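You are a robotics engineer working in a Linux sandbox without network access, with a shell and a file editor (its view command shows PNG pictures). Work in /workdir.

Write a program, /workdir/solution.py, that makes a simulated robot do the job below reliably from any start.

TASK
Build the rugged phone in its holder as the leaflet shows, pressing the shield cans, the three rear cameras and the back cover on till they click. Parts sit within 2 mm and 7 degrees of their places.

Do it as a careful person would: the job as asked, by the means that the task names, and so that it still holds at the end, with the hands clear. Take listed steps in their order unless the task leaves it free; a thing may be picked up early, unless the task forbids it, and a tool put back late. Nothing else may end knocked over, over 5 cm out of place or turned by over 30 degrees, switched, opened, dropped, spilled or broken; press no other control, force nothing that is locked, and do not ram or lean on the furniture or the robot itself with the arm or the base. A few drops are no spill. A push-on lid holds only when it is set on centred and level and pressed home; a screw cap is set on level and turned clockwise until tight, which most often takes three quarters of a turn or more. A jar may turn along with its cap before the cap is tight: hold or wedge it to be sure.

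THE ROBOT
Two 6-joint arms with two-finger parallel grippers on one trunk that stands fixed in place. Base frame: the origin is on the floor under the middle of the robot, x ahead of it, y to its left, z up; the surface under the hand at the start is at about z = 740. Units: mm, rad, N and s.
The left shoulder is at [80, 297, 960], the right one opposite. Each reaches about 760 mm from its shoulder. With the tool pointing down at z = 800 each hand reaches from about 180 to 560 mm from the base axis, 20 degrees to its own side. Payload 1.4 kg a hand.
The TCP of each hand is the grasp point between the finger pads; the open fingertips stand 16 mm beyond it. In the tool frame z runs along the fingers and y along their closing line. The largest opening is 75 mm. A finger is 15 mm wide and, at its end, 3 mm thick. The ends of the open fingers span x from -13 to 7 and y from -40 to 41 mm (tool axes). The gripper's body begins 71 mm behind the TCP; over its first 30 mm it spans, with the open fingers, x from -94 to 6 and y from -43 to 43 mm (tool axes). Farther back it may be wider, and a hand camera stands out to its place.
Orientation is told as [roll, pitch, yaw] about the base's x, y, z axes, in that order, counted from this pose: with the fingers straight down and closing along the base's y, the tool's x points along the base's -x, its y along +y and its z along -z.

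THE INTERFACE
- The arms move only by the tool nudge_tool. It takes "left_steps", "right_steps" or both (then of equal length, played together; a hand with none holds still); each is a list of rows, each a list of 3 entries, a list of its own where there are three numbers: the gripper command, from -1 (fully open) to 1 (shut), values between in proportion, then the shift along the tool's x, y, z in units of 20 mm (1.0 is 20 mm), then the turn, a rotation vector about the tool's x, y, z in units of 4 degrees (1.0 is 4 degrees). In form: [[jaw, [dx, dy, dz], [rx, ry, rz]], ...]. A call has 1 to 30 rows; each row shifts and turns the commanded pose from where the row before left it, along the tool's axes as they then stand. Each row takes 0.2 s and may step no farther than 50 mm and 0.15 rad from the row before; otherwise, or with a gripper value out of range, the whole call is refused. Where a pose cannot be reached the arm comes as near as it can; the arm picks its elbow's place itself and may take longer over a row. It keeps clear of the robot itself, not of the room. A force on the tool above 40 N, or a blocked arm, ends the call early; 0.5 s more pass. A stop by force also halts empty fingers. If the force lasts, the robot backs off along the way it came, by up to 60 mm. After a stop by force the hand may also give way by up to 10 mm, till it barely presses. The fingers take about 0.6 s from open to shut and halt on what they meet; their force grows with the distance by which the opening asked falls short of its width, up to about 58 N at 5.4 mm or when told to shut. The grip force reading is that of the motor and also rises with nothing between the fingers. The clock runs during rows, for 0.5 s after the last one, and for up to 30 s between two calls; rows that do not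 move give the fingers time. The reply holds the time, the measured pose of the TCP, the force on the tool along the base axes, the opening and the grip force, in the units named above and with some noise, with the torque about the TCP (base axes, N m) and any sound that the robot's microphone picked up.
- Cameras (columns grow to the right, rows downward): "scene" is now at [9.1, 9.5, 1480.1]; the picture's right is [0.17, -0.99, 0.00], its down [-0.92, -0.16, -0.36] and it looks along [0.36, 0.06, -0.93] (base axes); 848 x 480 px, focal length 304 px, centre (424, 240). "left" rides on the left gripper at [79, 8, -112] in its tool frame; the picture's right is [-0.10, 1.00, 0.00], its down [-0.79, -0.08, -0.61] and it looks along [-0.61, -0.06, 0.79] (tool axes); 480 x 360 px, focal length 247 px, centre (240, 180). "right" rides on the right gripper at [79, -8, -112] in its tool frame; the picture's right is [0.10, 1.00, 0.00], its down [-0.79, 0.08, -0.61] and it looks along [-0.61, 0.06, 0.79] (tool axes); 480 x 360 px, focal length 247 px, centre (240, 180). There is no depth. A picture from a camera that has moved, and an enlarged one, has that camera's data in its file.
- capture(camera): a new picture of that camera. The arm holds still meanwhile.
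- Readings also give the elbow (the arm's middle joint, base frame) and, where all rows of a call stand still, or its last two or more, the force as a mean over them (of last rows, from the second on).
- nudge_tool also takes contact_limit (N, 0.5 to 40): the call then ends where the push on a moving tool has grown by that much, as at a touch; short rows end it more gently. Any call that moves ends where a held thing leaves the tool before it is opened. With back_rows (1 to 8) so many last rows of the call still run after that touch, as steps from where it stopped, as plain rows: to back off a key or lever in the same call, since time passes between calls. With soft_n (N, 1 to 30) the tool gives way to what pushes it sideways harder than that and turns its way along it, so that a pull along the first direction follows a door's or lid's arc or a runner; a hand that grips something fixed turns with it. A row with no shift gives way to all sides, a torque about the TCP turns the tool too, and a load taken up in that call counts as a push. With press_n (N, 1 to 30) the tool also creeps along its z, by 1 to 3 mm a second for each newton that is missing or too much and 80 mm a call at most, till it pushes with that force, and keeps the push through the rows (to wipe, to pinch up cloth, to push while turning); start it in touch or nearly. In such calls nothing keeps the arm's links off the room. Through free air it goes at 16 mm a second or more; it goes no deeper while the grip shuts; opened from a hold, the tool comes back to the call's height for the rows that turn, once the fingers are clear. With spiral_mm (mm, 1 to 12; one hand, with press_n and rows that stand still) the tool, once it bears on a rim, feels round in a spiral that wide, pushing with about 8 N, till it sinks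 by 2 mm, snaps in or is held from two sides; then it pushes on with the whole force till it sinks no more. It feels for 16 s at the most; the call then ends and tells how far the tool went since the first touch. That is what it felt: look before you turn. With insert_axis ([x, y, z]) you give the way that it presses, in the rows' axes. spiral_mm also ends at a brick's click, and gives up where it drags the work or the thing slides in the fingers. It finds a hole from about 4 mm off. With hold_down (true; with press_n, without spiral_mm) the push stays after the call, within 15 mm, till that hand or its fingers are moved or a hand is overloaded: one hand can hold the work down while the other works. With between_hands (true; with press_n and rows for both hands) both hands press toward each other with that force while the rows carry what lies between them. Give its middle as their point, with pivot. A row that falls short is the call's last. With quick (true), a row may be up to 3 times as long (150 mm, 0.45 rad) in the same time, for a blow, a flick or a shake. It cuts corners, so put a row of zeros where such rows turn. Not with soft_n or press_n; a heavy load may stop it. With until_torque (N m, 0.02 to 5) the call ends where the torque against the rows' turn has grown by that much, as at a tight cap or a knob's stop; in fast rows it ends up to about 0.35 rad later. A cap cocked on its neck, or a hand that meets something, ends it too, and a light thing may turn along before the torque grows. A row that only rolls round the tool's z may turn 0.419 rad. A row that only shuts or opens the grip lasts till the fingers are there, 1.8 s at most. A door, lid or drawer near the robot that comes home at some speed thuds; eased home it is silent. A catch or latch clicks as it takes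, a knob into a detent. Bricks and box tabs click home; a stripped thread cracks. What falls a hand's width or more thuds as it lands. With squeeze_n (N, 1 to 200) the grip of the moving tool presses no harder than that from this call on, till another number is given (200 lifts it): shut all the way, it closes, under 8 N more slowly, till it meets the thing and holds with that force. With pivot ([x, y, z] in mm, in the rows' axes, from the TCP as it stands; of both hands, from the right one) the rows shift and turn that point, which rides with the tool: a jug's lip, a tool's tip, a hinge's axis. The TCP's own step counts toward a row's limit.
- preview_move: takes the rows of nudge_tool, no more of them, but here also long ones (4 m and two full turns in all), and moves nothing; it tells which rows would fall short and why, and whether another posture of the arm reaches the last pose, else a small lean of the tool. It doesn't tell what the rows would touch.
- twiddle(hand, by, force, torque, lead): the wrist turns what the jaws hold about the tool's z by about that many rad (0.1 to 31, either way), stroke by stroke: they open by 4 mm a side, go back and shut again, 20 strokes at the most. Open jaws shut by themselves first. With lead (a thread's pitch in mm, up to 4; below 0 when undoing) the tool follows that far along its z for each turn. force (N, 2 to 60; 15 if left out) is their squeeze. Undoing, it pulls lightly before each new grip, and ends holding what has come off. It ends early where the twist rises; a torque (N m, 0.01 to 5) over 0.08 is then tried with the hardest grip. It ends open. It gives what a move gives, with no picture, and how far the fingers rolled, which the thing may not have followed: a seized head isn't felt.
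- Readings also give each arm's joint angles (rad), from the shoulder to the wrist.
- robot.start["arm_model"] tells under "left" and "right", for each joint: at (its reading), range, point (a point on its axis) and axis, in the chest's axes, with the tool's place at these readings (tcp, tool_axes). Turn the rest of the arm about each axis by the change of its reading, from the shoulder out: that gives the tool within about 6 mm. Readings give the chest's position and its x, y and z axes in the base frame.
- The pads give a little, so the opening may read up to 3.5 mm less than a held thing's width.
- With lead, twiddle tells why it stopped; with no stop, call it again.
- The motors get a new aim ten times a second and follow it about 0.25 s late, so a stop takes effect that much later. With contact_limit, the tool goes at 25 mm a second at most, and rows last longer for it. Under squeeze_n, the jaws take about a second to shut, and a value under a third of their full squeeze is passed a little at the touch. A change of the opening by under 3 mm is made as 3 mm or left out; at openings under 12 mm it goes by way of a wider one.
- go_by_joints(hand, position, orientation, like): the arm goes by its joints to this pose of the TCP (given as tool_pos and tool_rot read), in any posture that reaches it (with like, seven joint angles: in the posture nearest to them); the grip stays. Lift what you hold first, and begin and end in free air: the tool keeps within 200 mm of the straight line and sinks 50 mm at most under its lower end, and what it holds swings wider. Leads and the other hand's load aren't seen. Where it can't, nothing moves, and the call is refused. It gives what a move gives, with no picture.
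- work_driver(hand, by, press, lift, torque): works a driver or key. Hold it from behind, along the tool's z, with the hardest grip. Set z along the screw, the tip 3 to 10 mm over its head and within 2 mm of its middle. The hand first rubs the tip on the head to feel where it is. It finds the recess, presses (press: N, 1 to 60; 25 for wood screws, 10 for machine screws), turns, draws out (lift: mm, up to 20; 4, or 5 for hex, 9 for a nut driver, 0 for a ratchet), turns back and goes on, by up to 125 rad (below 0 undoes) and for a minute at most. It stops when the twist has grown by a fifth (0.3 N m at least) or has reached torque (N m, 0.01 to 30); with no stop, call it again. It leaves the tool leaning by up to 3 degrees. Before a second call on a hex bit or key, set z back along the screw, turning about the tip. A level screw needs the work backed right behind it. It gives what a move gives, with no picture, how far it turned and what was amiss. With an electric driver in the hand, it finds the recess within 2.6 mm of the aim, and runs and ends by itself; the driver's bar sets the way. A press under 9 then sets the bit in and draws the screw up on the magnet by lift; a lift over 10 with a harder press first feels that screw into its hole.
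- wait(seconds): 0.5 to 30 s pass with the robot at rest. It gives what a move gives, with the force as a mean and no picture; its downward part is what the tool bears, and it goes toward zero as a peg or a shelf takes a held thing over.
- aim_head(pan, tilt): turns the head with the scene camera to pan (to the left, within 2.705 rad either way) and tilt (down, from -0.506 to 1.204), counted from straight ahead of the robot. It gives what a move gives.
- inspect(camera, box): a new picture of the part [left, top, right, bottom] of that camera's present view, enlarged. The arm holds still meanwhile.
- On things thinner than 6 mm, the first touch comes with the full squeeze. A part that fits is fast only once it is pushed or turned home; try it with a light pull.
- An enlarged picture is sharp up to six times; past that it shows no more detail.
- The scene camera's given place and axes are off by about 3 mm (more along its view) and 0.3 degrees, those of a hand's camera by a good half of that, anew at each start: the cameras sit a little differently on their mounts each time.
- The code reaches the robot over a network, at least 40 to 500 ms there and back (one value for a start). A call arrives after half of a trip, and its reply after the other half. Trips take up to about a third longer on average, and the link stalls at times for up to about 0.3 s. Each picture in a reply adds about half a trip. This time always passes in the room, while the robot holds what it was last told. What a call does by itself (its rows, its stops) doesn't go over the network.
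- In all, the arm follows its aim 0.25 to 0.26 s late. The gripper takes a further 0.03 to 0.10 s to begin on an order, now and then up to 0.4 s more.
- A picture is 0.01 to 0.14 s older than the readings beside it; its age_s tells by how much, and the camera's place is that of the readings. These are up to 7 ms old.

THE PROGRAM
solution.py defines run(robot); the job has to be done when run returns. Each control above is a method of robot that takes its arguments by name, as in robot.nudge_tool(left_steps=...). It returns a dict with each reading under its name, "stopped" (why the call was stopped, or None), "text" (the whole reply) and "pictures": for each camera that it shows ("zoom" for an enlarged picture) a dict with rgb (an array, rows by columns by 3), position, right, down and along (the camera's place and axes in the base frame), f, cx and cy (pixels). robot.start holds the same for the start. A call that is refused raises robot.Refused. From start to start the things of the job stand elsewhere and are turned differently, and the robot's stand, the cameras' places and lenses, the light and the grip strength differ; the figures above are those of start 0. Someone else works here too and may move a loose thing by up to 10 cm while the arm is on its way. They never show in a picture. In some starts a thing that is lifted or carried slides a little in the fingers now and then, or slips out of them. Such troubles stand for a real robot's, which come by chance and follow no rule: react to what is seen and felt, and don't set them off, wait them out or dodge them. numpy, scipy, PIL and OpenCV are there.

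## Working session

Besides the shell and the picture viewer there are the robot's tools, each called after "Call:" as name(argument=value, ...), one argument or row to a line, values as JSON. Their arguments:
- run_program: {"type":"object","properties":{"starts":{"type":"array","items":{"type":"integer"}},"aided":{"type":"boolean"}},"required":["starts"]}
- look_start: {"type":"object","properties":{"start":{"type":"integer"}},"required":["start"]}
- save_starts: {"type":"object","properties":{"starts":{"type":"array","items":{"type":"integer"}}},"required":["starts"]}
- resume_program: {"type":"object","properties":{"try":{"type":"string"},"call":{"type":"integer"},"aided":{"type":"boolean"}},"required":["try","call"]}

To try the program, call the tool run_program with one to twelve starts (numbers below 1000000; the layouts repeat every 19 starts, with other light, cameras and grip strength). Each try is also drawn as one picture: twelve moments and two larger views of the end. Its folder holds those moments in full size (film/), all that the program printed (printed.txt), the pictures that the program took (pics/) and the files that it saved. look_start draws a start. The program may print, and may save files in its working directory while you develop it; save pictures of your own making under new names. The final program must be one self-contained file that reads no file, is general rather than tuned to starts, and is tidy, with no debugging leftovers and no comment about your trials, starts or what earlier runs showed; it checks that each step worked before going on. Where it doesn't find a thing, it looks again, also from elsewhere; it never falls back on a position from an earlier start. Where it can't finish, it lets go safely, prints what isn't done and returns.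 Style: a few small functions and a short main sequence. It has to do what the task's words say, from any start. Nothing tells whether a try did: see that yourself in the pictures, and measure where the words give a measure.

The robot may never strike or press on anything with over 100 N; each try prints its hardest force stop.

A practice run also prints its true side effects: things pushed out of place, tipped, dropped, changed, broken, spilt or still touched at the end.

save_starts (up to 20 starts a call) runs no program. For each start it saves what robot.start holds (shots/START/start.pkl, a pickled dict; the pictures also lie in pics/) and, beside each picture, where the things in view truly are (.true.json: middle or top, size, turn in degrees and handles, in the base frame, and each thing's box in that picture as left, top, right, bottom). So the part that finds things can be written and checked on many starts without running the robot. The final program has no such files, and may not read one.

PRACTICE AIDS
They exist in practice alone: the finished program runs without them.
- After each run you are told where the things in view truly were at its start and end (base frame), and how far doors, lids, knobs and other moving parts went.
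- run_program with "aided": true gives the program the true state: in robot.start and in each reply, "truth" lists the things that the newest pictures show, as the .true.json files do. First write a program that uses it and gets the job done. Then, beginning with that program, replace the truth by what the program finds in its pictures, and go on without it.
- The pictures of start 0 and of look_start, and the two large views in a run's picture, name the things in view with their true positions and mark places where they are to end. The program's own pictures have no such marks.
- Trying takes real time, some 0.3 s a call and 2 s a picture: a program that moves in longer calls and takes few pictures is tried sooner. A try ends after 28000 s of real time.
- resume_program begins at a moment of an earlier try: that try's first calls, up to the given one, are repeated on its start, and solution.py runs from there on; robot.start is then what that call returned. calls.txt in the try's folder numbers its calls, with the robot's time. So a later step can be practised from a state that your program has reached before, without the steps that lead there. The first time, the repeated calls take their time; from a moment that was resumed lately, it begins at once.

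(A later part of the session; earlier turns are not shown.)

```bash
cd /workdir; cat src/e_arm.py
```

```text
# ---------------------------------------------------------------- arms
# A hand's pose has its origin between the ends of the fingers, y along the closing line, z up the fingers and
# x away from its camera.

UPRIGHT = np.diag([-1.0, 1.0, -1.0])
TIPS = pose((2, 0, 16), UPRIGHT)
JOINTS = [0, 1, 3, 4, 5, 6]
STIFFNESS = np.array([80, 80, 80, 10, 10, 10]) * 1000.0
FRICTION = np.array([0.0045, 0.013, 0.009, 0.007, 0.0085, 0.005])
SLACK, BENT, CARRY, NEAR = 0.0025, 0.42, 48, 340
# A finger's sections: height, the far edge's x and the thickness.
FINGER = np.array([[0, 8, 3.2], [20, 26, 7.5], [60, 67, 24], [75, 80, 27]])
# The front edge of the plate that the arms stand on, in the base frame.
PLATE = np.array([163, 0, 856])
# Balls round the hand's bulk, the camera first: their middles in the hand's frame, and their radii.
BULK, RADII = np.array([(-77, 0, 128, 1), *((x, 50 * s, 71, 1) for x in (1, 92) for s in SIDES)]), np.array([24, 10, 10, 10, 10])
FINGERTIPS = np.array([[-4, -39.35, 0.85], [-4, 39.35, 0.85]])


class Failed(Exception):
    """A step didn't work."""


class Stopped(Failed):
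    """The robot ended a move early."""


class Lost(Failed):
    """A part isn't where it was."""


def hand_pose(p, yaw, tilt):
    return pose(p, turn('yz', -tilt, yaw))


class Chain:
    """The joints and links of one arm, in the base frame."""

    def __init__(self, start, side):
        model, chest = start['arm_model'][side], np.array(start['chest position'])
        self.at, self.range = np.array(model['at'])[JOINTS], np.array(model['range'])[JOINTS].T + [[0.02], [-0.02]]
        self.range[0, 2] = BENT
        self.points, self.axes = np.array(model['point'])[JOINTS] + chest, unit(np.array(model['axis'])[JOINTS])
        self.home = pose(model['tcp'] + chest, Rotation.from_matrix(np.transpose(model['tool_axes'])).as_matrix()) @ TIPS

    def forward(self, q):
        """The hand's poses and Jacobians for rows of joint angles."""
        q = np.atleast_2d(q)
        spins = Rotation.from_rotvec(((q - self.at)[..., None] * self.axes).reshape(-1, 3)).as_matrix().reshape(-1, 6, 3, 3)
        T, axes, points = np.tile(np.eye(4), (len(q), 1, 1)), np.zeros((len(q), 6, 3)), np.zeros((len(q), 6, 3))
        for j in range(6):
            axes[:, j], points[:, j] = T[:, :3, :3] @ self.axes[j], T[:, :3, :3] @ self.points[j] + T[:, :3, 3]
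            T[:, :3, :3] = T[:, :3, :3] @ spins[:, j]
            T[:, :3, 3] = points[:, j] - T[:, :3, :3] @ self.points[j]
        T = T @ self.home
        return T, np.concatenate([np.cross(axes, T[:, None, :3, 3] - points), axes], 2).mT

    def inverse(self, T, q=None, rounds=20, offsets=0):
        """Joint angles for the hand's poses, and by how many mm each falls short."""
        T, scale = np.reshape(T, (-1, 4, 4)), np.array([1, 1, 1, 200, 200, 200])
        if q is None:
            bearing = np.arctan2(*(T[:, :2, 3] - self.points[0, :2]).T[::-1])
            roll = (np.arctan2(-T[:, 0, 1], T[:, 1, 1]) - bearing + np.pi) % (2 * np.pi) - np.pi
            mirror = np.sign(self.axes[0, 2])
            q = np.c_[mirror * bearing, np.tile([0.8, 1.3, 1.0, 1.57], (len(T), 1)), -mirror * roll]
        q = np.atleast_2d(q)
        for _ in range(rounds):
            now, J = self.forward(q + offsets)
            gap = scale * np.c_[T[:, :3, 3] - now[:, :3, 3], Rotation.from_matrix(T[:, :3, :3] @ now[:, :3, :3].mT).as_rotvec()]
            J, step = J * scale[:, None], 0 * q
            for _ in range(2):
                J = J * ~((q <= self.range[0]) & (step < 0) | (q >= self.range[1]) & (step > 0))[:, None]
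                step = np.linalg.solve(J.mT @ J + 4 * np.eye(6), J.mT @ gap[..., None])[..., 0]
            q = np.clip(q + step / np.maximum(1, np.abs(step).max(1, keepdims=True) / 0.3), *self.range)
        return q, np.linalg.norm(gap, axis=1)


class Arm(Chain):
    """One arm: its readings, what has been learnt about their errors, and moves that allow for its friction."""

    def __init__(self, robot, side):
        super().__init__(robot.start, side)
        self.robot, self.side, self.jaw = robot, side, 75.0
        self.parked, self.snapped, self.setbacks = False, False, Counter()
        # The readings' errors: six joint offsets, the sag of three joints under load, and the mat's place and turn.
        self.errors, self.cov = np.zeros(13), np.diag(np.r_[[0.04] * 6, [0.015] * 3, 8, 8, 6, 0.6] ** 2)
        # How far each joint trails its command: whichever way it moves, and on top of that against its motion.
        self.drag, self.drag_cov = np.c_[np.zeros(6), FRICTION], np.tile(np.diag([0.005, 0.002]) ** 2, (6, 1, 1))
        self.q = np.array(robot.start[side + '_joint angles'])[JOINTS]
        self.turret = self.q[0]
        self.note(robot.start)
        self.aim, self.command = self.reading, self.q
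        self.mount = inv(self.reading) @ camera_pose(robot.start['pictures'][side])
        self.reset()

    def note(self, reply):
        """Takes in the readings of a reply."""
        self.reply, self.width, self.force = reply, reply[self.side + '_width'], np.array(reply[self.side + '_force'])
        axes = Rotation.from_euler('xyz', reply[self.side + '_tool_rot']).as_matrix() @ UPRIGHT
        self.snapped |= 'snap' in reply['text'] or 'click' in reply['text']
        self.reading = pose(reply[self.side + '_tool_pos'], axes) @ TIPS
        q = self.inverse(self.reading, np.array(reply[self.side + '_joint angles'])[JOINTS], 2)[0][0]
        moved, self.q = np.abs(q - self.q).sum(), q
        self.turret = np.clip(self.turret, q[0] - SLACK, q[0] + SLACK)
        self.cov[:6, :6] += np.eye(6) * 0.002 ** 2 * min(moved, 1)
        self.drag_cov[:, 0, 0] += np.array([0.001, 0.003, 0.003, 0.003, 0.002, 0.001]) ** 2 * moved ** 2 + 0.0003 ** 2

    def offsets(self, q, errors):
        return errors[:6] + np.r_[0, errors[6:9], 0, 0] * self.forward(q)[1][:, 2] / 300

    def pose(self, change=0):
        """Where the hand truly is, in the mat frame."""
        errors = self.errors + change
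        return inv(flat(*errors[9:])) @ self.forward(np.r_[self.turret, self.q[1:]] + self.offsets(self.q, errors))[0][0]

    def angles(self, targets):
        """What the joints read with the hand at poses in the mat frame, and by how many mm each falls short."""
        targets = flat(*self.errors[9:]) @ targets
        q = self.inverse(targets, rounds=12)[0]
        offsets = self.offsets(q - self.errors[:6], self.errors)
        return self.inverse(targets, q - offsets, 6, offsets)

    def reach(self, target):
        q, short = self.angles(target)
        if short[0] > 1:
            raise Failed('a pose is out of reach')
        return q[0]

    def learn(self, seen, cov):
        """Corrects the errors by the camera's pose as a picture shows it."""
        ahead = self.mount @ pose((0, 0, FOCUS))
        back = inv(self.pose() @ ahead)
        H = np.transpose([step_of(back @ self.pose(d * 1e-5) @ ahead) / 1e-5 for d in np.eye(13)])
        gain = self.cov @ H.T @ np.linalg.inv(H @ self.cov @ H.T + cov)
        self.errors = self.errors + gain @ step_of(back @ seen @ pose((0, 0, FOCUS)))
        self.cov = self.cov - gain @ H @ self.cov
        self.cov = (self.cov + self.cov.T) / 2

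    def row(self, start, end, share=1.0):
        """The robot's row for a share of the way from one aim to another."""
        step = share * step_of(TIPS @ inv(start) @ end @ inv(TIPS))
        return [float(np.clip(1 - self.jaw / 37.5, -1, 1)), list(step[:3] / 20), list(np.degrees(step[3:]) / 4)]

    def send(self, commands, **options):
        """Moves through the commanded joint angles, one row each, or more where the steps are long."""
        rows = []
        for aim in self.forward(np.clip(commands, *self.range))[0]:
            step = step_of(TIPS @ inv(self.aim) @ aim @ inv(TIPS))
            for k in range(int(max(np.linalg.norm(step[:3]) / 45, np.linalg.norm(step[3:]) / 0.14)) + 1, 0, -1):
                rows.append(self.row(self.aim, aim, 1 / k))
                self.aim = self.aim @ inv(TIPS) @ step_pose(np.r_[np.multiply(rows[-1][1], 20), np.radians(rows[-1][2]) * 4]) @ TIPS
        self.command = commands[-1]
        for first in range(0, len(rows), 30):
            self.note(self.robot.nudge_tool(**{self.side + '_steps': rows[first:first + 30]}, **options))
            why = self.reply['stopped'] or ('out of reach' in self.reply['text'] and 'the arm fell short')
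            if why:
                say('STOP', why, self.force, self.width, self.reply['text'].splitlines()[-1][:200])
                self.aim, self.command = self.reading, self.q + self.drag[:, 0]
                self.reset()
                raise Stopped(why)

    def reset(self):
        """Sets the robot's own aim to the command anew: the two drift apart over many moves."""
        command = np.clip(self.command, *self.range)
        aim = self.forward(command)[0][0]
        tool = aim @ inv(TIPS)
        with suppress(self.robot.Refused):
            self.note(self.robot.go_by_joints(hand=self.side, position=list(tool[:3, 3]), like=list(np.insert(command, 2, 0)),
                                              orientation=list(Rotation.from_matrix(tool[:3, :3] @ UPRIGHT).as_euler('xyz'))))
            self.aim = aim

    def trailed(self, command, way):
        """Learns from how far the joints have stayed behind a command after a free move the given ways."""
        H = np.c_[np.ones(6), way]
        PH = np.einsum('jab,jb->ja', self.drag_cov, H)
        gain = PH / ((PH * H).sum(1) + 0.003 ** 2)[:, None]
        self.drag += gain * np.clip(command - self.q - (self.drag * H).sum(1), -0.012, 0.012)[:, None]
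        self.drag_cov -= gain[:, :, None] * PH[:, None]

    def rise(self, q, slant=0):
        """Joint steps that raise the fingertips by 1 mm, at a slant toward y, with every joint in motion so that none sticks."""
        J = self.forward(q)[1][0]
        return np.linalg.solve(np.vstack([J[:3], np.eye(6)[[0, 2, 5]]]), [0, slant, 1, 0.0008, -0.0016, 0.0006])

    def column(self, q, heights, way=-1, slant=0):
        """Commands that go down (-1) or up (1) through the given heights above the joint angles."""
        up = self.rise(q, slant)
        return q + self.drag[:, 0] + way * self.drag[:, 1] * np.sign(up) + np.outer(heights, up)

    def leaning(self, q, ways):
        """Commands that stay at the joint angles, and take up so much of the friction against going down (-1) or up (1)."""
        return self.column(q, np.zeros(len(ways)), np.c_[ways])

    def over(self, target, height, slant=0):
        """The pose that the hand passes at a height on its way down to a target."""
        q = self.reach(target)
        low, high = self.forward([q, q + height * self.rise(q, slant)])[0]
        return pose(target[:3, 3] + (0, slant * height, height), (target @ inv(low) @ high)[:3, :3])

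    def bearing(self, q, forces):
        """Commands that press straight down from the joint angles with the given forces."""
        return self.column(q, [0]) - np.outer(forces, self.forward(q)[1][0, 2] / STIFFNESS)

    def miss(self, target):
        """How far the fingertips are from a pose: ahead, along the closing line and above it."""
        return (self.pose() - target)[:3, 3] @ turn('z', np.degrees(np.arctan2(-target[0, 1], target[1, 1])))

    def come_down(self, target, height=20, before=None):
        """Comes straight down to a pose in free air from above it."""
        q = self.reach(target) - np.r_[SLACK, np.zeros(5)]
        if before is None:
            before = self.column(self.q, np.array([0.15, 0.4, 0.8]) * max(target[2, 3] + height - self.pose()[2, 3], 0), 1)
        commands = [*before, *self.column(q, height * np.array([1, 1, 0.6, 0.3, 0.12, 0.04, 0]))]
        self.send([*commands, commands[-1], q + self.drag[:, 0]])
        self.trailed(commands[-1], -np.sign(self.rise(q)))
        self.turret = self.q[0] + SLACK

    def settle(self, target, tolerance, tries=4):
        """Comes down to a pose anew, so many times at most, till it is met. Tells whether no move was needed."""
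        for count in range(tries):
            say('    settle', count, self.miss(target))
            if (np.abs(self.miss(target)) < tolerance).all():
                return not count
            self.come_down(target)
        return False

    def bear(self, target, force, slant=0):
        """Sinks onto a pose from a little above it, bears on it with a force and eases off, as no click is heard between calls."""
        q = self.reach(target) - np.r_[SLACK, np.zeros(5)]
        self.send([*self.column(q, self.miss(target)[2] * np.array([0.85, 0.6, 0.35, 0.15, 0.05, 0]), slant=slant),
                   *self.bearing(q, force * np.array([0.1, 0.25, 0.5, 0.75, 1, 1, 1, 1, 0.6, 0.2])), *self.leaning(q, [-0.8, -0.45])])
        self.turret = self.q[0] + SLACK

    def push(self, force):
        """Presses straight down from where the fingers bear, up to a force, and eases off again."""
        with suppress(Stopped):
            self.send([*self.bearing(self.q, force * np.r_[0:9, 8, 8, 6, 4, 2, 1, 0] / 8), *self.leaning(self.q, [-0.5, 0])])
        say('  press', self.side, force, self.snapped, self.force)

    def lift(self, height):
        """Goes straight up."""
        self.send([*self.leaning(self.q, [0.5]), *self.column(self.q, [0, 2, 5, min(9, height), height, height], 1)])

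    def meets_body(self, commands):
        """Asks the robot whether its own body is in the way of the commands."""
        aims = [self.aim, *self.forward(np.clip(commands, *self.range))[0]]
        return min(aim[0, 3] for aim in aims) < NEAR and 'body' in self.robot.preview_move(
            **{self.side + '_steps': [self.row(start, end) for start, end in zip(aims, aims[1:])]})['text']

    def route(self, target, level=CARRY):
        """Commands that lead round the robot's body to a level above a pose, and that level's height. None if there is no such way."""
        q, height = self.reach(target), max(20, level - target[2, 3])
        ends = np.array([self.command, self.column(q, [height])[0]])
        places = self.forward(ends)[0][:, :3, 3]
        count = int(max(np.linalg.norm(places[1] - places[0]) / 22, np.abs(ends[1] - ends[0]).max() / 0.09)) + 2
        share = (1 - np.cos(np.pi * np.arange(1, count) / count))[:, None] / 2
        path = ends[0] + share * (ends[1] - ends[0])
        poses = self.forward(path)[0]
        for bulge in (0, 40, 90):
            poses[:, :3, 3] = places[0] + share * (places[1] - places[0]) + np.sqrt(np.sin(np.pi * share)) * (bulge, 0, 0)
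            path = self.inverse(poses, path, 6)[0]
            if not self.meets_body([*path[::count // 24 + 1], *self.column(q, [height, 0])]):
                return path, height
            if bulge == 90: say('    body', self.side, bulge, target[:3, 3], round(yaw_of(target)), round(lean_of(target)))
        return None

    def can_go(self, target):
        """Whether there is a way to a pose, with some room to spare toward the robot."""
        with suppress(Failed):
            return (flat(*self.errors[9:]) @ target)[0, 3] > NEAR or self.route(pose((-4, 0, -4)) @ target) is not None
        return False

    def go(self, target, level=CARRY):
        """Goes up to a level, over to a pose and down to it."""
        self.parked = False
        if self.pose()[2, 3] < level - 3:
            self.lift(level - self.pose()[2, 3])
        self.reset()
        route = self.route(target, level)
        if route is None:
            raise Failed("the robot's body is in the way")
        self.come_down(target, route[1], route[0])

    def park(self):
        if not self.parked:
            self.go(inv(flat(*self.errors[9:])) @ hand_pose((250, 400 if self.side == 'left' else -400, 950), 0, 0))
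        self.parked = True

    def grip(self, jaw, **options):
        self.jaw = jaw
        self.send([self.command] * 2, **options)

    def view(self, box=None):
        """A new picture of the hand's camera, or of a part of its view, with the fingers and the robot's plate masked."""
        if box is None:
            picture = self.robot.capture(camera=self.side)['pictures'][self.side]
        else:
            picture = self.robot.inspect(camera=self.side, box=[float(b) for b in box])['pictures']['zoom']
        view = View(picture, self.mount, box is not None)
        for s in SIDES:
            corners = np.array([[(x, s * (self.width / 2 + y), z) for x in (-5.3, far) for y in (-0.2, thick + 1)] for z, far, thick in FINGER])
            for k in range(len(FINGER) - 1):
                outline = cv2.convexHull(np.rint(view.pixels(corners[k:k + 2].reshape(-1, 3))).astype(np.int32))
                cv2.fillConvexPoly(view.free, outline, 0)
        view.free[max(0, int(view.pixels(np.array([-5, 40, 74]))[1])):] = 0
        view.T = self.pose() @ self.mount
        eye = flat(*self.errors[9:]) @ view.T
        if eye[2, 3] > PLATE[2]:
            normal = np.cross(PLATE + (8, 0, 0) - eye[:3, 3], (0, 1, 0)) @ eye[:3, :3]
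            v, u = np.indices(view.free.shape)
            view.free[normal[0] * (u - view.centre[0]) + normal[1] * (v - view.centre[1]) + normal[2] * view.f < 0] = 0
        view.free = cv2.erode(view.free, np.ones((7, 7), np.uint8))
        return view

    def find_eye(self):
        """The camera's place on the hand, by where it shows the open fingertips against the mat. None if they aren't clear."""
        rays = []
        for point in FINGERTIPS:
            middle = View(self.robot.start['pictures'][self.side], self.mount).pixels(point)
            view = self.view(np.r_[middle - (40, 30), middle + (40, 30)])
            view.T, tip = self.mount, fingertip(view)
            if tip is None:
                return None
            rays.append(view.rays(tip[None])[0])
        across = np.eye(3) - np.einsum('ka,kb->kab', rays, rays)
        eye = np.linalg.lstsq(np.vstack(across), np.einsum('kab,kb->ka', across, FINGERTIPS).ravel())[0]
        miss = np.abs(np.einsum('kab,kb->ka', across, FINGERTIPS - eye)).max()
        say('tips', self.side, round(miss, 3), eye - self.mount[:3, 3])
        return eye if miss < 0.4 and np.linalg.norm(eye - self.mount[:3, 3]) < 9 else None

    def look(self, things, others=(), close=None):
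        """Looks, finds the hand's true pose by the things of known place, and gives the views.

        close: a point in the mat frame and the size in mm of what is to be seen enlarged round it.
        """
        views = [self.view()]
        guess, best = views[0].T, (0, None, None)
        for reach, roll in ((0, 0), (40, 0), (60, 4), (60, -4), (60, 8), (60, -8)):
            views[0].T = guess @ inv(self.mount) @ flat(0, 0, 0, roll) @ self.mount
            best = max(best, (*place_camera(views, things, others, reach), views[0].T), key=lambda b: b[0])
            if best[0] > 0.6:
                break
        share, cov, views[0].T = best
        self.share = [share]
        if share < 0.4:
            say('NO BEARINGS', share)
            raise Failed('the hand camera finds no bearings')
        if close is not None:
            point, size = close
            half = np.clip(size / 2 * views[0].f / np.linalg.norm(point - guess[:3, 3]), 40, 200) * np.array([1, 0.75])
            middle = np.clip(views[0].pixels(point), half, (480, 360) - half)
            views.append(self.view(np.r_[middle - half, middle + half]))
            views[1].T = views[0].T
            # The phone has some play in its holder, so the holder doesn't count for a close look at something small.
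            things, holder = ([thing for thing in things if (thing[0] is HOLDER and size < 200) == wanted] for wanted in (False, True))
            share, cov = place_camera(views, things, [*others, *holder], 0, rounds=(8, 5, 3))
            self.share += [share]
        self.learn(views[0].T, 4 * cov + np.diag([0.03] * 3 + [0.0008] * 3) ** 2)
        for view in views:
            view.T = self.pose() @ self.mount
        return views
```

```bash
cd /workdir; cat src/f_plan.py
```

```text
# ---------------------------------------------------------------- planning

TILTS = np.arange(-30, 41, 5)
GAPS = (22, 12, 8, 5, 3.5)
SPOTS = np.array([(x, y, 0.0) for x in range(-200, 81, 20) for y in range(-320, 321, 20)])


def above(T, height):
    return pose((0, 0, height)) @ T


def extent(name):
    """A part's size along x and y, and its height."""
    solids = np.asarray(SHAPES[name])
    return np.r_[2 * (np.abs(solids[:, :2]) + solids[:, 2:4]).max(0), solids[:, 5].max()]


def patch(size, step):
    """Points all over a rectangle round the origin."""
    return np.array([(x, y, 0) for x in np.linspace(-size[0] / 2, size[0] / 2, int(size[0] / step) + 2)
                     for y in np.linspace(-size[1] / 2, size[1] / 2, int(size[1] / step) + 2)])


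def heights(things, points):
    """The top of whatever stands under each point."""
    top = np.full(len(points), -8.0)
    for solids, T in things:
        local = carry(inv(T), points)
        solids = np.asarray(solids)
        solids = solids[((solids[:, :2] + solids[:, 2:4] > local[:, :2].min(0)) & (solids[:, :2] - solids[:, 2:4] < local[:, :2].max(0))).all(1)]
        beyond = np.maximum(np.abs(local[:, None, :2] - solids[:, :2]) - solids[:, 2:4] + solids[:, 6:7], 0)
        inside = np.linalg.norm(beyond, axis=2) <= solids[:, 6]
        top = np.maximum(top, np.where(inside, points[:, 2:] + solids[:, 5] - local[:, 2:], -8).max(1, initial=-8))
    return top


def bare(things, points, overhang=0):
    """Whether only the mat lies under the points, or the table up to so many mm beside the mat."""
    return (np.abs(points - MAT_MIDDLE)[:, :2] < np.add(MAT_SHAPE[0][2:4], overhang)).all() and heights(things, points).max() < 0.5


def overlap(things, hand, width, gap, margin=0):
    """How much higher the hand has to be for its fingers to clear the things by a margin while they open from a width by a gap."""
    points = []
    for z in (0, 1.5, 3, 5, 8, 12):
        far, thick = (np.interp(z, FINGER[:, 0], FINGER[:, k]) for k in (1, 2))
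        points += [(x, s * (width / 2 + y), z) for x in np.linspace(-5.5 - margin, far + 0.5 + margin, 9) for s in SIDES
                   for y in np.linspace(0.4, thick + gap / 2 + 0.3 + margin, 7)]
    points = carry(hand, points)
    return (heights(things, points) - points[:, 2]).max()


def strain(arm, hands):
    """What it costs an arm to work at each of the poses: infinite where it can't."""
    q, short = arm.angles(np.array(hands))
    room = np.minimum(q - arm.range[0], arm.range[1] - q)
    # How far the hand stays from the robot's plate, and its camera ahead of that.
    beyond = (arm.forward(q)[0] @ BULK.T)[:, [0, 2]] - PLATE[[0, 2], None]
    clear, ahead = (np.linalg.norm(np.maximum(beyond, 0), axis=1) - RADII).min(1), beyond[:, 0, 0]
    cost = (np.maximum(0.35 - room, 0) * (1, 1, 20, 10, 10, 5)).sum(1) + np.interp(clear, (-10, 7, 30), (10, 2.3, 0)) + 0.05 * np.maximum(55 - ahead, 0)
    return np.where((short < 0.5) & (room.min(1) > 0.1) & (clear > -10) & (ahead > 7), cost, np.inf)


class Grip:
    """A way to hold a part: the arm, the hand's pose and its level axes in the part's frame, the part's width there, and the cost."""

    def __init__(self, arm, name, yaw, tilt, shift):
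        self.arm, self.name, self.yaw, self.tilt = arm, name, yaw, tilt
        self.width, low = (np.broadcast_to(pair, 2)[int(yaw % 180 == 0)] for pair in PARTS[name][2:])
        # The fingertips' lowest corner, and how far from the part's middle it goes for the pads to bear evenly.
        corner, ahead = (-5, -np.interp(tilt, (0, 10, 20, 35), (6.5, 5, 3.5, 2))) if tilt >= 0 else (8, max(7 + 0.28 * tilt, 1))
        self.axes = flat(0, 0, low, yaw) @ pose((-shift, 0, 0))
        self.hand = self.axes @ hand_pose((ahead * (0.7 if name in ROUND else 1), 0, 0), 0, tilt) @ pose((-corner, 0, 0))
        self.cost = ((tilt - 7) / 14) ** 2 + (shift / 20) ** 2 + 2.5 * arm.setbacks[name, yaw]
        self.gaps, self.held = [GAPS[0], GAPS[1]], None

    def make_room(self, ends, things):
        """Chooses how far to open at the source (0) and the goal (1), and holds higher where the fingers need it."""
        raised = 0
        for end, T in ends.items():
            # At the goal the fingers may come to rest on firm things; else they have to clear everything.
            near = [(solids, above(at, -1.1 if end and any(solids is firm for firm in FIRM) else 0.3))
                    for solids, at in (*things, (SHAPES[self.name], T))]
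            options = [(max(overlap(near, T @ self.hand, self.width, gap - 2 * end, (1 - end) * max(gap - 5, 0) / 5), 0), gap)
                       for gap in np.minimum(GAPS[end:], SNUG.get(self.name, 75 - self.width))]
            lift, self.gaps[end] = min(options, key=lambda option: 6 * option[0] + (15, 6)[end] / option[1])
            raised, self.cost = max(raised, lift), self.cost + (15, 6)[end] / self.gaps[end] - 0.5
        self.hand, self.cost = above(self.hand, raised), self.cost + 6 * raised if raised < 1.2 else np.inf


def best_grip(arm, name, yaw, ends, things):
    """The best grip of an arm on a part from one side, for its source (0), its goal (1) or both."""
    shifts = (0, -18, 18) if PARTS[name][2][yaw % 180 > 0] > 50 else (0,)
    grips = [Grip(arm, name, yaw, tilt, shift) for tilt in TILTS for shift in shifts]
    for grip, cost in zip(grips, sum(strain(arm, [T @ grip.hand for grip in grips]) for T in ends.values())):
        grip.cost += cost
    best, least = None, np.inf
    for grip in sorted(grips, key=lambda grip: grip.cost):
        if grip.cost < least:
            grip.make_room(ends, things)
        if grip.cost < least and (0 not in ends or arm.can_go(ends[0] @ grip.hand)):
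            best, least = grip, grip.cost
    return best


def good_grips(arms, name, ends, things):
    """The best grips on a part from its different sides, the best of all first."""
    # The cover goes on held by the ends of its handle: held across, it hides the holder's ends from the camera.
    step = 30 if name in ROUND else 180 if name == 'back cover' and 1 in ends else 90
    yaws = [yaw for yaw in range(0, 360, step) if PARTS[name][2][yaw % 180 == 0]]
    return sorted(filter(None, (best_grip(arm, name, yaw, ends, things) for arm in arms for yaw in yaws)), key=lambda grip: grip.cost)[:6]


def stopover(arms, name, grips, near, goal, things):
    """The cost, the one of the grips, and the free place on the mat near a point that are best for taking a part on to its goal."""
    size = extent(name)[:2] + 24
    spots = sorted(SPOTS[::2], key=lambda spot: np.linalg.norm(spot - near) + np.linalg.norm(spot - goal[:3, 3]))
    spots = [spot for spot in spots if bare(things, spot + patch([size.min()] * 2, 7))][:24]
    places = [T for spot in spots for yaw in range(0, 360, 15) for T in [flat(*spot, yaw)] if bare(things, carry(T, patch(size, 7)), size.max() / 4)]
    legs = [grips, good_grips(arms, name, {1: goal}, things)]
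    if not (places and all(legs)):
        return np.inf, None, None
    first, second = (np.array([grip.cost + strain(grip.arm, [T @ grip.hand for T in places]) for grip in leg]) for leg in legs)
    costs = first + second.min(0) + [1.5 * (heights(things, carry(T, patch(size + 20, 7))).max() > 0.5) for T in places]
    grip, place = np.unravel_index(costs.argmin(), costs.shape)
    return costs.min(), grips[grip], places[place]


def plan(arms, name, source, goal, things, aside=False):
    """The grip for a part and where to put it: at its goal, or at a stopover if that is asked for or no one grip does well at both ends."""
    best = [(np.inf, None, None)] if aside else [(grip.cost, grip, goal) for grip in good_grips(arms, name, {0: source, 1: goal}, things)]
    if not best or best[0][0] > 4 and (aside or name not in THIN):
        cost, grip, place = stopover(arms, name, good_grips(arms, name, {0: source}, things), source[:3, 3], goal, things)
        best.append((cost + 3, grip, place))
    cost, grip, place = min(best, key=lambda option: option[0])
    if cost == np.inf:
        raise Failed('no grip suits the ' + name)
    return grip, place


def best_hand(arms, point, spot, tilts=TILTS):
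    """The arm and the hand's pose that best bring a spot of the hand's frame to a point."""
    turns = np.array([(yaw, tilt) for yaw in range(-180, 180, 15) for tilt in tilts])
    hands = [hand_pose(point, yaw, tilt) @ pose(np.negative(spot)) for yaw, tilt in turns]
    costs = np.array([strain(arm, hands) + (((turns - (0, 8)) / (150, 9)) ** 2).sum(1) for arm in arms])
    for arm, hand in zip(*np.unravel_index(np.argsort(costs, axis=None)[:40], costs.shape)):
        if costs[arm, hand] < np.inf and arms[arm].can_go(hands[hand]):
            return arms[arm], hands[hand]
    raise Failed('a place is out of reach')
```

```bash
cd /workdir; cat src/g_job.py
```

```text
# ---------------------------------------------------------------- finding

# How far a part may be from where it is expected, along and about its axes.
RESTING, SIZED, LEFT, LOOSE = (3, 3, 0.05, 0.3, 0.3, 8), (3, 3, 1.5, 0.3, 0.3, 8), (1, 1, 0.2, 2, 2, 3), (6, 6, 6, 12, 12, 8)
STATIONS = [np.array([x, y, 0]) for x in (-150, 0) for y in (-260, -90, 90, 260)]


class Bench:
    """The arms, what lies where in the mat frame, and the grip on the part that is in a hand."""

    def __init__(self, robot):
        self.robot, self.arms = robot, [Arm(robot, side) for side in ('left', 'right')]
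        self.grip = self.just_found = None
        self.where = {name: kit_place(name) for name in KIT}

    def things(self, *skip):
        return [(solids, np.eye(4)) for solids in (BOARD, HOLDER, FRAME)] + [(SHAPES[name], T) for name, T in self.where.items() if name not in skip]

    def goal(self, name):
        place, base = PARTS[name][:2]
        return (self.where[base] if base else np.eye(4)) @ pose(place)

    def in_place(self, name):
        off = inv(self.goal(name)) @ self.where[name]
        return np.hypot(*off[:2, 3]) < 1.8 and -2.5 < off[2, 3] < 1.9 + (name in CLICKS) and lean_of(off) < 6 and abs(yaw_of(off)) < 6

    def take(self, arm):
        """Gets the other arm out of the way of one that is to work over the mat."""
        for other in self.arms:
            if other is not arm:
                other.park()


def kit_place(name):
    x, y, _, _, yaw = KIT[name]
    return flat(x, y, FOAM, yaw)


def find_mat(bench):
    """Finds the mat with the scene camera, or else with a hand's, and tells the arms where it is."""
    for camera, lean in (('scene', 0.1), ('scene', 0.5), ('left', 4), ('right', 4)):
        picture = bench.robot.capture(camera=camera)['pictures'][camera]
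        view = View(picture, camera_pose(picture))
        guess = search(BOARD + HOLDER + FRAME, view, [], (480, 0, 748), 420, 0.3, 3)[1]
        mat, share = locate(BOARD + HOLDER + FRAME, guess, [view], [], (10, 10, 1, lean, lean, 2))
        say('mat', camera, mat[:3, 3], round(yaw_of(mat), 2), round(share, 2))
        for arm in bench.arms:
            arm.park()
        if share > 0.35:
            for arm in bench.arms:
                arm.errors[9:] = *mat[:3, 3], yaw_of(mat)
            return
    raise Failed('the mat is not in sight')


def lookout(arm):
    """A pose high over the mat on an arm's own side."""
    return best_hand([arm], (-60, 130 if arm.side == 'left' else -130, 90), (0, 0, 0))[1]


def take_bearings(bench, arm):
    bench.take(arm)
    arm.go(lookout(arm))
    arm.look(bench.things())
    say('first look', arm.side, np.array(arm.share), arm.errors)


def calibrate(bench, arm):
    """Corrects the mount of an arm's camera by how it shows the fingertips over bare mat, at spot after spot till two agree."""
    bench.take(arm)
    start, eyes = lookout(arm), []
    hand = pose((0, 0, 36), start[:3, :3])
    eye, tips = carry(hand, arm.mount[:3, 3]), carry(hand, FINGERTIPS)
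    behind = np.vstack([eye + (tip - eye) * eye[2] / (eye[2] - tip[2]) + patch((34, 30), 8) for tip in tips])
    hands = [pose(spot) @ hand for spot in SPOTS if bare(bench.things(), spot + behind)]
    costs = strain(arm, hands) + [np.linalg.norm((hand - start)[:3, 3]) / 100 for hand in hands]
    for k in np.argsort(costs)[:24:3]:
        with suppress(Failed):
            arm.go(hands[k])
            arm.look(bench.things())
            eye = arm.find_eye()
            eyes += [eye] * (eye is not None)
        if any(np.linalg.norm(other - eyes[-1]) < 0.6 for other in eyes[:-1]):
            break
    if not eyes:
        raise Failed('the fingertips are not clear in the pictures')
    arm.mount = pose(np.median(eyes, 0), arm.mount[:3, :3])
    arm.cov[:6, :6] += np.eye(6) * 0.01 ** 2
    arm.look(bench.things())


def look_at(bench, arm, name, T):
    """A wide and an enlarged view of a part that is expected at a pose."""
    size = extent(name)
    return arm.look(bench.things(name), [(SHAPES[name], T)], (carry(T, (0, 0, size[2] / 2)), max(70, 1.4 * size.max())))


def go_over(bench, point, spot):
    """Takes an open hand to where a point lies at a spot of the hand's frame, and gives its arm."""
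    arm, hand = best_hand(bench.arms, point, spot)
    bench.take(arm)
    arm.jaw = 75
    arm.go(hand)
    return arm


def survey(bench, name, point):
    """Looks down round a point from high up, and gives the pose of the best match for a part."""
    view = go_over(bench, point, (35, 0, -210)).look(bench.things(), close=(point, 380))[1]
    score, T = search(SHAPES[name], view, bench.things(), point, 160, 1.3, 6)
    say('  search', name, point, round(score, 3), T[:3, 3], round(yaw_of(T)))
    if score < 0.12:
        raise Lost('nothing here looks like the ' + name)
    ray = T[:3, 3] - view.T[:3, 3]
    return pose(ray / ray[2] * max(heights(bench.things(), T[None, :3, 3])[0], 0)) @ T


def examine(bench, name, guess, last):
    """Looks at a loose part from two sides and gives its pose: of those that look alike, the one nearest to its last."""
    solids, others = SHAPES[name], bench.things()
    views = join(look_at(bench, go_over(bench, guess[:3, 3], (-10, 40 * s, -55)), name, guess) for s in SIDES)
    starts = [guess @ pose(rotation=turn('xyz', *lean, yaw)) for lean in ((0, 0), (20, 0), (-20, 0), (0, 9), (0, -9)) for yaw in (0, 180)]
    found = [locate(solids, guess, views[1::2], others, LEFT)] + [locate(solids, T, views[1::2], others, LOOSE, 15) for T in starts]
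    T = max(found, key=lambda match: match[1] + evidence(solids, match[0], views[1::2], others))[0]
    found = [locate(solids, T @ flat(0, 0, 0, yaw), views, others, LOOSE) for yaw in range(0, 360, 90)]
    T, share = max(found, key=lambda match: match[1] - abs(yaw_of(inv(last) @ match[0])) / 3000)
    ground = heights(others, carry(T, patch(extent(name)[:2] - 2, 4)))
    say('   examined', name, np.array([t[1] for t in found]), T[:3, 3], round(yaw_of(T), 1), 'lean', round(lean_of(T), 1), 'evidence', round(evidence(solids, T, views[1::2], others), 2), 'ground', np.percentile(ground, (20, 100)))
    needed = 0.5 if np.linalg.norm((T - last)[:3, 3]) < 5 else 0.8
    if evidence(solids, T, views[1::2], others) < max(0.03, needed - share) or share < 0.2 or T[2, 3] < np.percentile(ground, 20) - 2.5:
        raise Lost('this is not the ' + name)
    if lean_of(T) < 3 + 40 / extent(name).max() and abs(T[2, 3] - ground.max()) < 1.5:
        T, share = locate(solids, flat(*T[:2, 3], ground.max(), yaw_of(T)), views, others, RESTING)
        say('   level', round(share, 2), T[:3, 3], round(yaw_of(T), 1))
    return T


def find(bench, name, last, likely=False):
    """Searches for a part till it has been seen closely: at its last place if that is likely, round it, then all over the mat."""
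    bench.where.pop(name, None)
    near = last[:3, 3] * (1, 1, 0)
    for point in [None] * likely + sorted([near, *STATIONS], key=lambda point: np.linalg.norm(point - near)):
        try:
            bench.where[name] = examine(bench, name, last if point is None else survey(bench, name, point), last)
            bench.just_found = name
            return
        except Failed as why:
            say('  not found:', why)
    raise Failed('the %s is not to be found' % name)


def see(bench, arm, name, spread):
    """Looks at a part where it was last known to be. Tells whether it is there, and notes just where."""
    solids, T, others = SHAPES[name], bench.where[name], bench.things(name)
    views = look_at(bench, arm, name, T)
    near, far = (locate(solids, T, views, others, spread, reach) for reach in (0, 5))
    found, share = far if far[1] > max(near[1] + 0.12, 0.45) else near
    say('    see', np.array(arm.share), round(near[1], 2), brief(inv(T) @ near[0]), *(('|', round(far[1], 2), brief(inv(T) @ far[0])) if far[1] > near[1] + 0.05 else ()), *(('ev', round(evidence(solids, found, views[1:], others), 2)) if share < 0.45 else ()))
    there = share > 0.45 or evidence(solids, found, views[1:], others) > 0.4
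    bench.where[name] = found if there else T
    return there


# ---------------------------------------------------------------- handling

def pick(bench, grip):
    """Takes a part into the hand."""
    arm, name = grip.arm, grip.name
    bench.take(arm)
    arm.jaw = opening = min(grip.width + grip.gaps[0], 75)
    arm.go(above(bench.where[name] @ grip.hand, 14))
    sure, bench.just_found = bench.just_found == name, None
    for attempt in range(8):
        if not (see(bench, arm, name, SIZED if name in FLAT else RESTING) or attempt or sure):
            raise Lost('the %s is not where it was' % name)
        target, leeway = bench.where[name] @ grip.hand, 1 + attempt / 7
        if arm.settle(target, np.array([1.2, 2, 0.45]) * leeway, 3):
            # The joints may creep while the fingers shut.
            arm.grip(0, squeeze_n=30)
            if abs(arm.miss(target)[2]) < leeway:
                break
            say('  crept', arm.miss(target))
            arm.grip(opening)
    else:
        raise Failed('the fingers do not get round the ' + name)
    bench.grip = grip
    # The fingers have centred the part between them, and squared it unless it is round.
    off = step_of(inv(grip.axes) @ grip.hand @ inv(arm.pose()) @ bench.where[name] @ grip.axes)
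    grip.held = inv(grip.hand) @ grip.axes @ step_pose(off * (1, 0, 1, 1, 1, name in ROUND)) @ inv(grip.axes)
    say('  gripped', round(arm.width, 2), 'of', grip.width, 'in hand', off[:3], np.degrees(off[3:]))
    if not -3.5 < arm.width - grip.width < 1:
        raise Lost('the fingers missed the ' + name)


def see_held(bench, grip):
    """Checks that the part is still in the hand, and gives its pose by a fresh look."""
    arm = grip.arm
    if arm.width < grip.width - 3.5:
        raise Lost('the %s has slipped out' % grip.name)
    look_at(bench, arm, grip.name, arm.pose() @ grip.held)
    return arm.pose() @ grip.held


def put(bench, grip, goal):
    """Carries the held part to a goal and lowers it there, anew till it has gone all the way down."""
    arm, name, target, refusals = grip.arm, grip.name, goal @ inv(grip.held), 0
    rim = max(heights(bench.things(name), carry(goal, patch(extent(name)[:2] + 4, 1.5))).max() - goal[2, 3], 0)
    seated = max(overlap(bench.things(name), target, grip.width, 0) + 1, 2.3 if name in CLICKS else 1.7)
    level, slant = CARRY + max(grip.axes[2, 3] - 3, 0), SLANTS.get(name, 0)
    arm.go(above(target, rim + 8), level)
    see_held(bench, grip)
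    for attempt in range(12):
        arm.settle(arm.over(target, rim + 3.5, slant), (0.8, 0.8, 1.5) if rim > 5 else (1.2, 1.2, 1.5))
        arm.bear(above(target, 0.5), 4, slant)
        off = inv(goal) @ see_held(bench, grip)
        aside = np.abs(off[:2, 3]).max()
        say('  down', attempt, 'rim', round(rim, 1), round(seated, 1), np.array(arm.share), brief(off), 'F', arm.force, 'snapped' * arm.snapped, 'width', arm.width)
        if arm.snapped or goal[2, 3] <= FOAM or -2.5 < off[2, 3] < seated and aside < 1.4:
            return
        refusals += aside < 1
        if refusals == 3:
            break
    raise Failed('the %s does not seat' % name)


def release(bench):
    """Lets go of the held part and lifts the hand off it."""
    grip, bench.grip = bench.grip, None
    arm = grip.arm
    bench.where[grip.name] = arm.pose() @ grip.held
    a = arm.pose()
    arm.grip(min(max(grip.width, arm.width) + grip.gaps[1], 75))
    say('  released', (a @ grip.held - bench.where[grip.name])[:3, 3], (arm.pose() - a)[:3, 3], round(arm.width - arm.jaw, 1))
    arm.lift(14)


def lay_aside(bench):
    """After a mishap: lets go of what a hand still holds, on a free place if it can, and else right under the hand."""
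    grip = bench.grip
    arm, name, things = grip.arm, grip.name, bench.things(grip.name)
    if arm.width > 2.5:
        T = arm.pose() @ grip.held
        with suppress(Failed):
            if abs(T[2, 3] - bench.where[name][2, 3]) > 3 or np.linalg.norm((T - bench.where[name])[:2, 3]) > 8:
                cost, _, place = (0, grip, kit_place(name)) if name in THIN else stopover(bench.arms, name, [grip], T[:3, 3], bench.goal(name), things)
                say('  laying aside', name, cost, place is not None and place[:3, 3])
                if cost < np.inf:
                    put(bench, grip, place)
        T = arm.pose() @ grip.held
        with suppress(Failed):
            arm.bear(above(arm.pose(), min(heights(things, carry(T, patch(extent(name)[:2] - 4, 2))).max() - T[2, 3], 0)), 2)
    with suppress(Failed):
        release(bench)


def move(bench, name, aside=False):
    """Takes a part to its goal, or one leg toward it. After a mishap it finds the part again instead."""
    grip = None
    try:
        grip, place = plan(bench.arms, name, bench.where[name], bench.goal(name), bench.things(name), aside)
        say(name, grip.arm.side, grip.yaw, grip.tilt, 'cost', round(grip.cost, 2), grip.gaps, '' if place[2, 3] > FOAM else ('via', place[:3, 3], yaw_of(place)), 'clock', grip.arm.reply['clock'])
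        pick(bench, grip)
        put(bench, grip, place)
        release(bench)
        # Let go, a part sinks to its seat; one that has yet to click stays a little above it.
        T, fitted = bench.where[name], place[2, 3] > FOAM
        bench.where[name] = flat(*T[:2, 3], place[2, 3] + 1.2 * (fitted and name in CLICKS and not grip.arm.snapped), yaw_of(T))
        if not see(bench, grip.arm, name, LEFT) or fitted and not bench.in_place(name):
            say('  left', brief(inv(place) @ bench.where[name]))
            raise Lost('the %s lies amiss' % name)
        say('  left', brief(inv(place) @ bench.where[name]))
    except Failed as why:
        say('FAILED', name, why, [(arm.side, arm.width) for arm in bench.arms], bench.grip is not None)
        if grip and not isinstance(why, Lost):
            grip.arm.setbacks[name, grip.yaw] += 1
        if bench.grip:
            lay_aside(bench)
        find(bench, name, bench.where[name], likely=True)


def press(bench, name):
    """Presses on a part with the shut fingers, harder each time, till it clicks. Tells whether it is home."""
    arm, hand = best_hand(bench.arms, carry(bench.where[name], (0, 0, extent(name)[2])), (-5, 0, 0), TILTS[TILTS > 0])
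    bench.take(arm)
    arm.jaw = 0
    arm.go(above(hand, 10))
    forces, rests = [15, 22, 29, 36], []
    for _ in range(8):
        look_at(bench, arm, name, bench.where[name])
        arm.settle(arm.over(hand, 4), (1.5, 1.5, 1.5), 3)
        arm.bear(hand, 3)
        miss = arm.miss(hand) + (0, 0, (bench.where[name] - bench.goal(name))[2, 3])
        say('  on', miss, 'snapped' * arm.snapped)
        if np.hypot(*miss[:2]) < 2 and not arm.snapped:
            rests.append(miss[2])
            arm.push(forces.pop(0))
        arm.lift(10)
        if arm.snapped or not forces:
            break
    # A part that lies as deep as its seat and takes the hardest push has clicked unheard.
    return arm.snapped or not forces and np.mean(rests) < 0.7


# ---------------------------------------------------------------- the job

def uncover(bench, name):
    """Lays aside on the mat whatever leans on a part."""
    for other in 3 * list(bench.where):
        T = bench.where[other]
        if other != name and lean_of(T) > 3 and (heights([(SHAPES[name], bench.where[name])], carry(T, patch(extent(other)[:2] + 4, 3))) > 0).any():
            say('clearing', other)
            move(bench, other, aside=True)


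def fit_part(bench, name):
    """Puts one part in its place in the phone, and clicks it in if it is of that kind."""
    uncover(bench, name)
    for arm in bench.arms:
        arm.snapped = False
    for _ in range(10):
        move(bench, name)
        if name not in CLICKS and bench.in_place(name):
            return
        with suppress(Failed):
            if name in CLICKS and (any(arm.snapped for arm in bench.arms) or bench.in_place(name) and press(bench, name)):
                bench.where[name] = bench.goal(name)
                return
        say('AGAIN', name, brief(inv(bench.goal(name)) @ bench.where[name]))
    raise Failed('the %s does not go in' % name)


def run(robot):
    bench, todo = Bench(robot), list(PARTS)
    try:
        find_mat(bench)
        bracket = bench.where.pop('camera bracket')
        for arm in bench.arms:
            take_bearings(bench, arm)
        find(bench, 'back cover', pose(2 * MAT_MIDDLE))
        find(bench, 'camera bracket', bracket)
        for arm in bench.arms[::-1]:
            calibrate(bench, arm)
        while todo:
            fit_part(bench, todo[0])
            say('DONE', todo[0], round(time.time() - T0))
            todo.pop(0)
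    except (Failed, robot.Refused) as why:
        print('Stopped because %s. Not fitted: %s.' % (why, ', '.join(todo)))
        say('GAVE UP', why)
        if bench.grip:
            lay_aside(bench)
    for arm in bench.arms:
        with suppress(Failed):
            arm.park()
```

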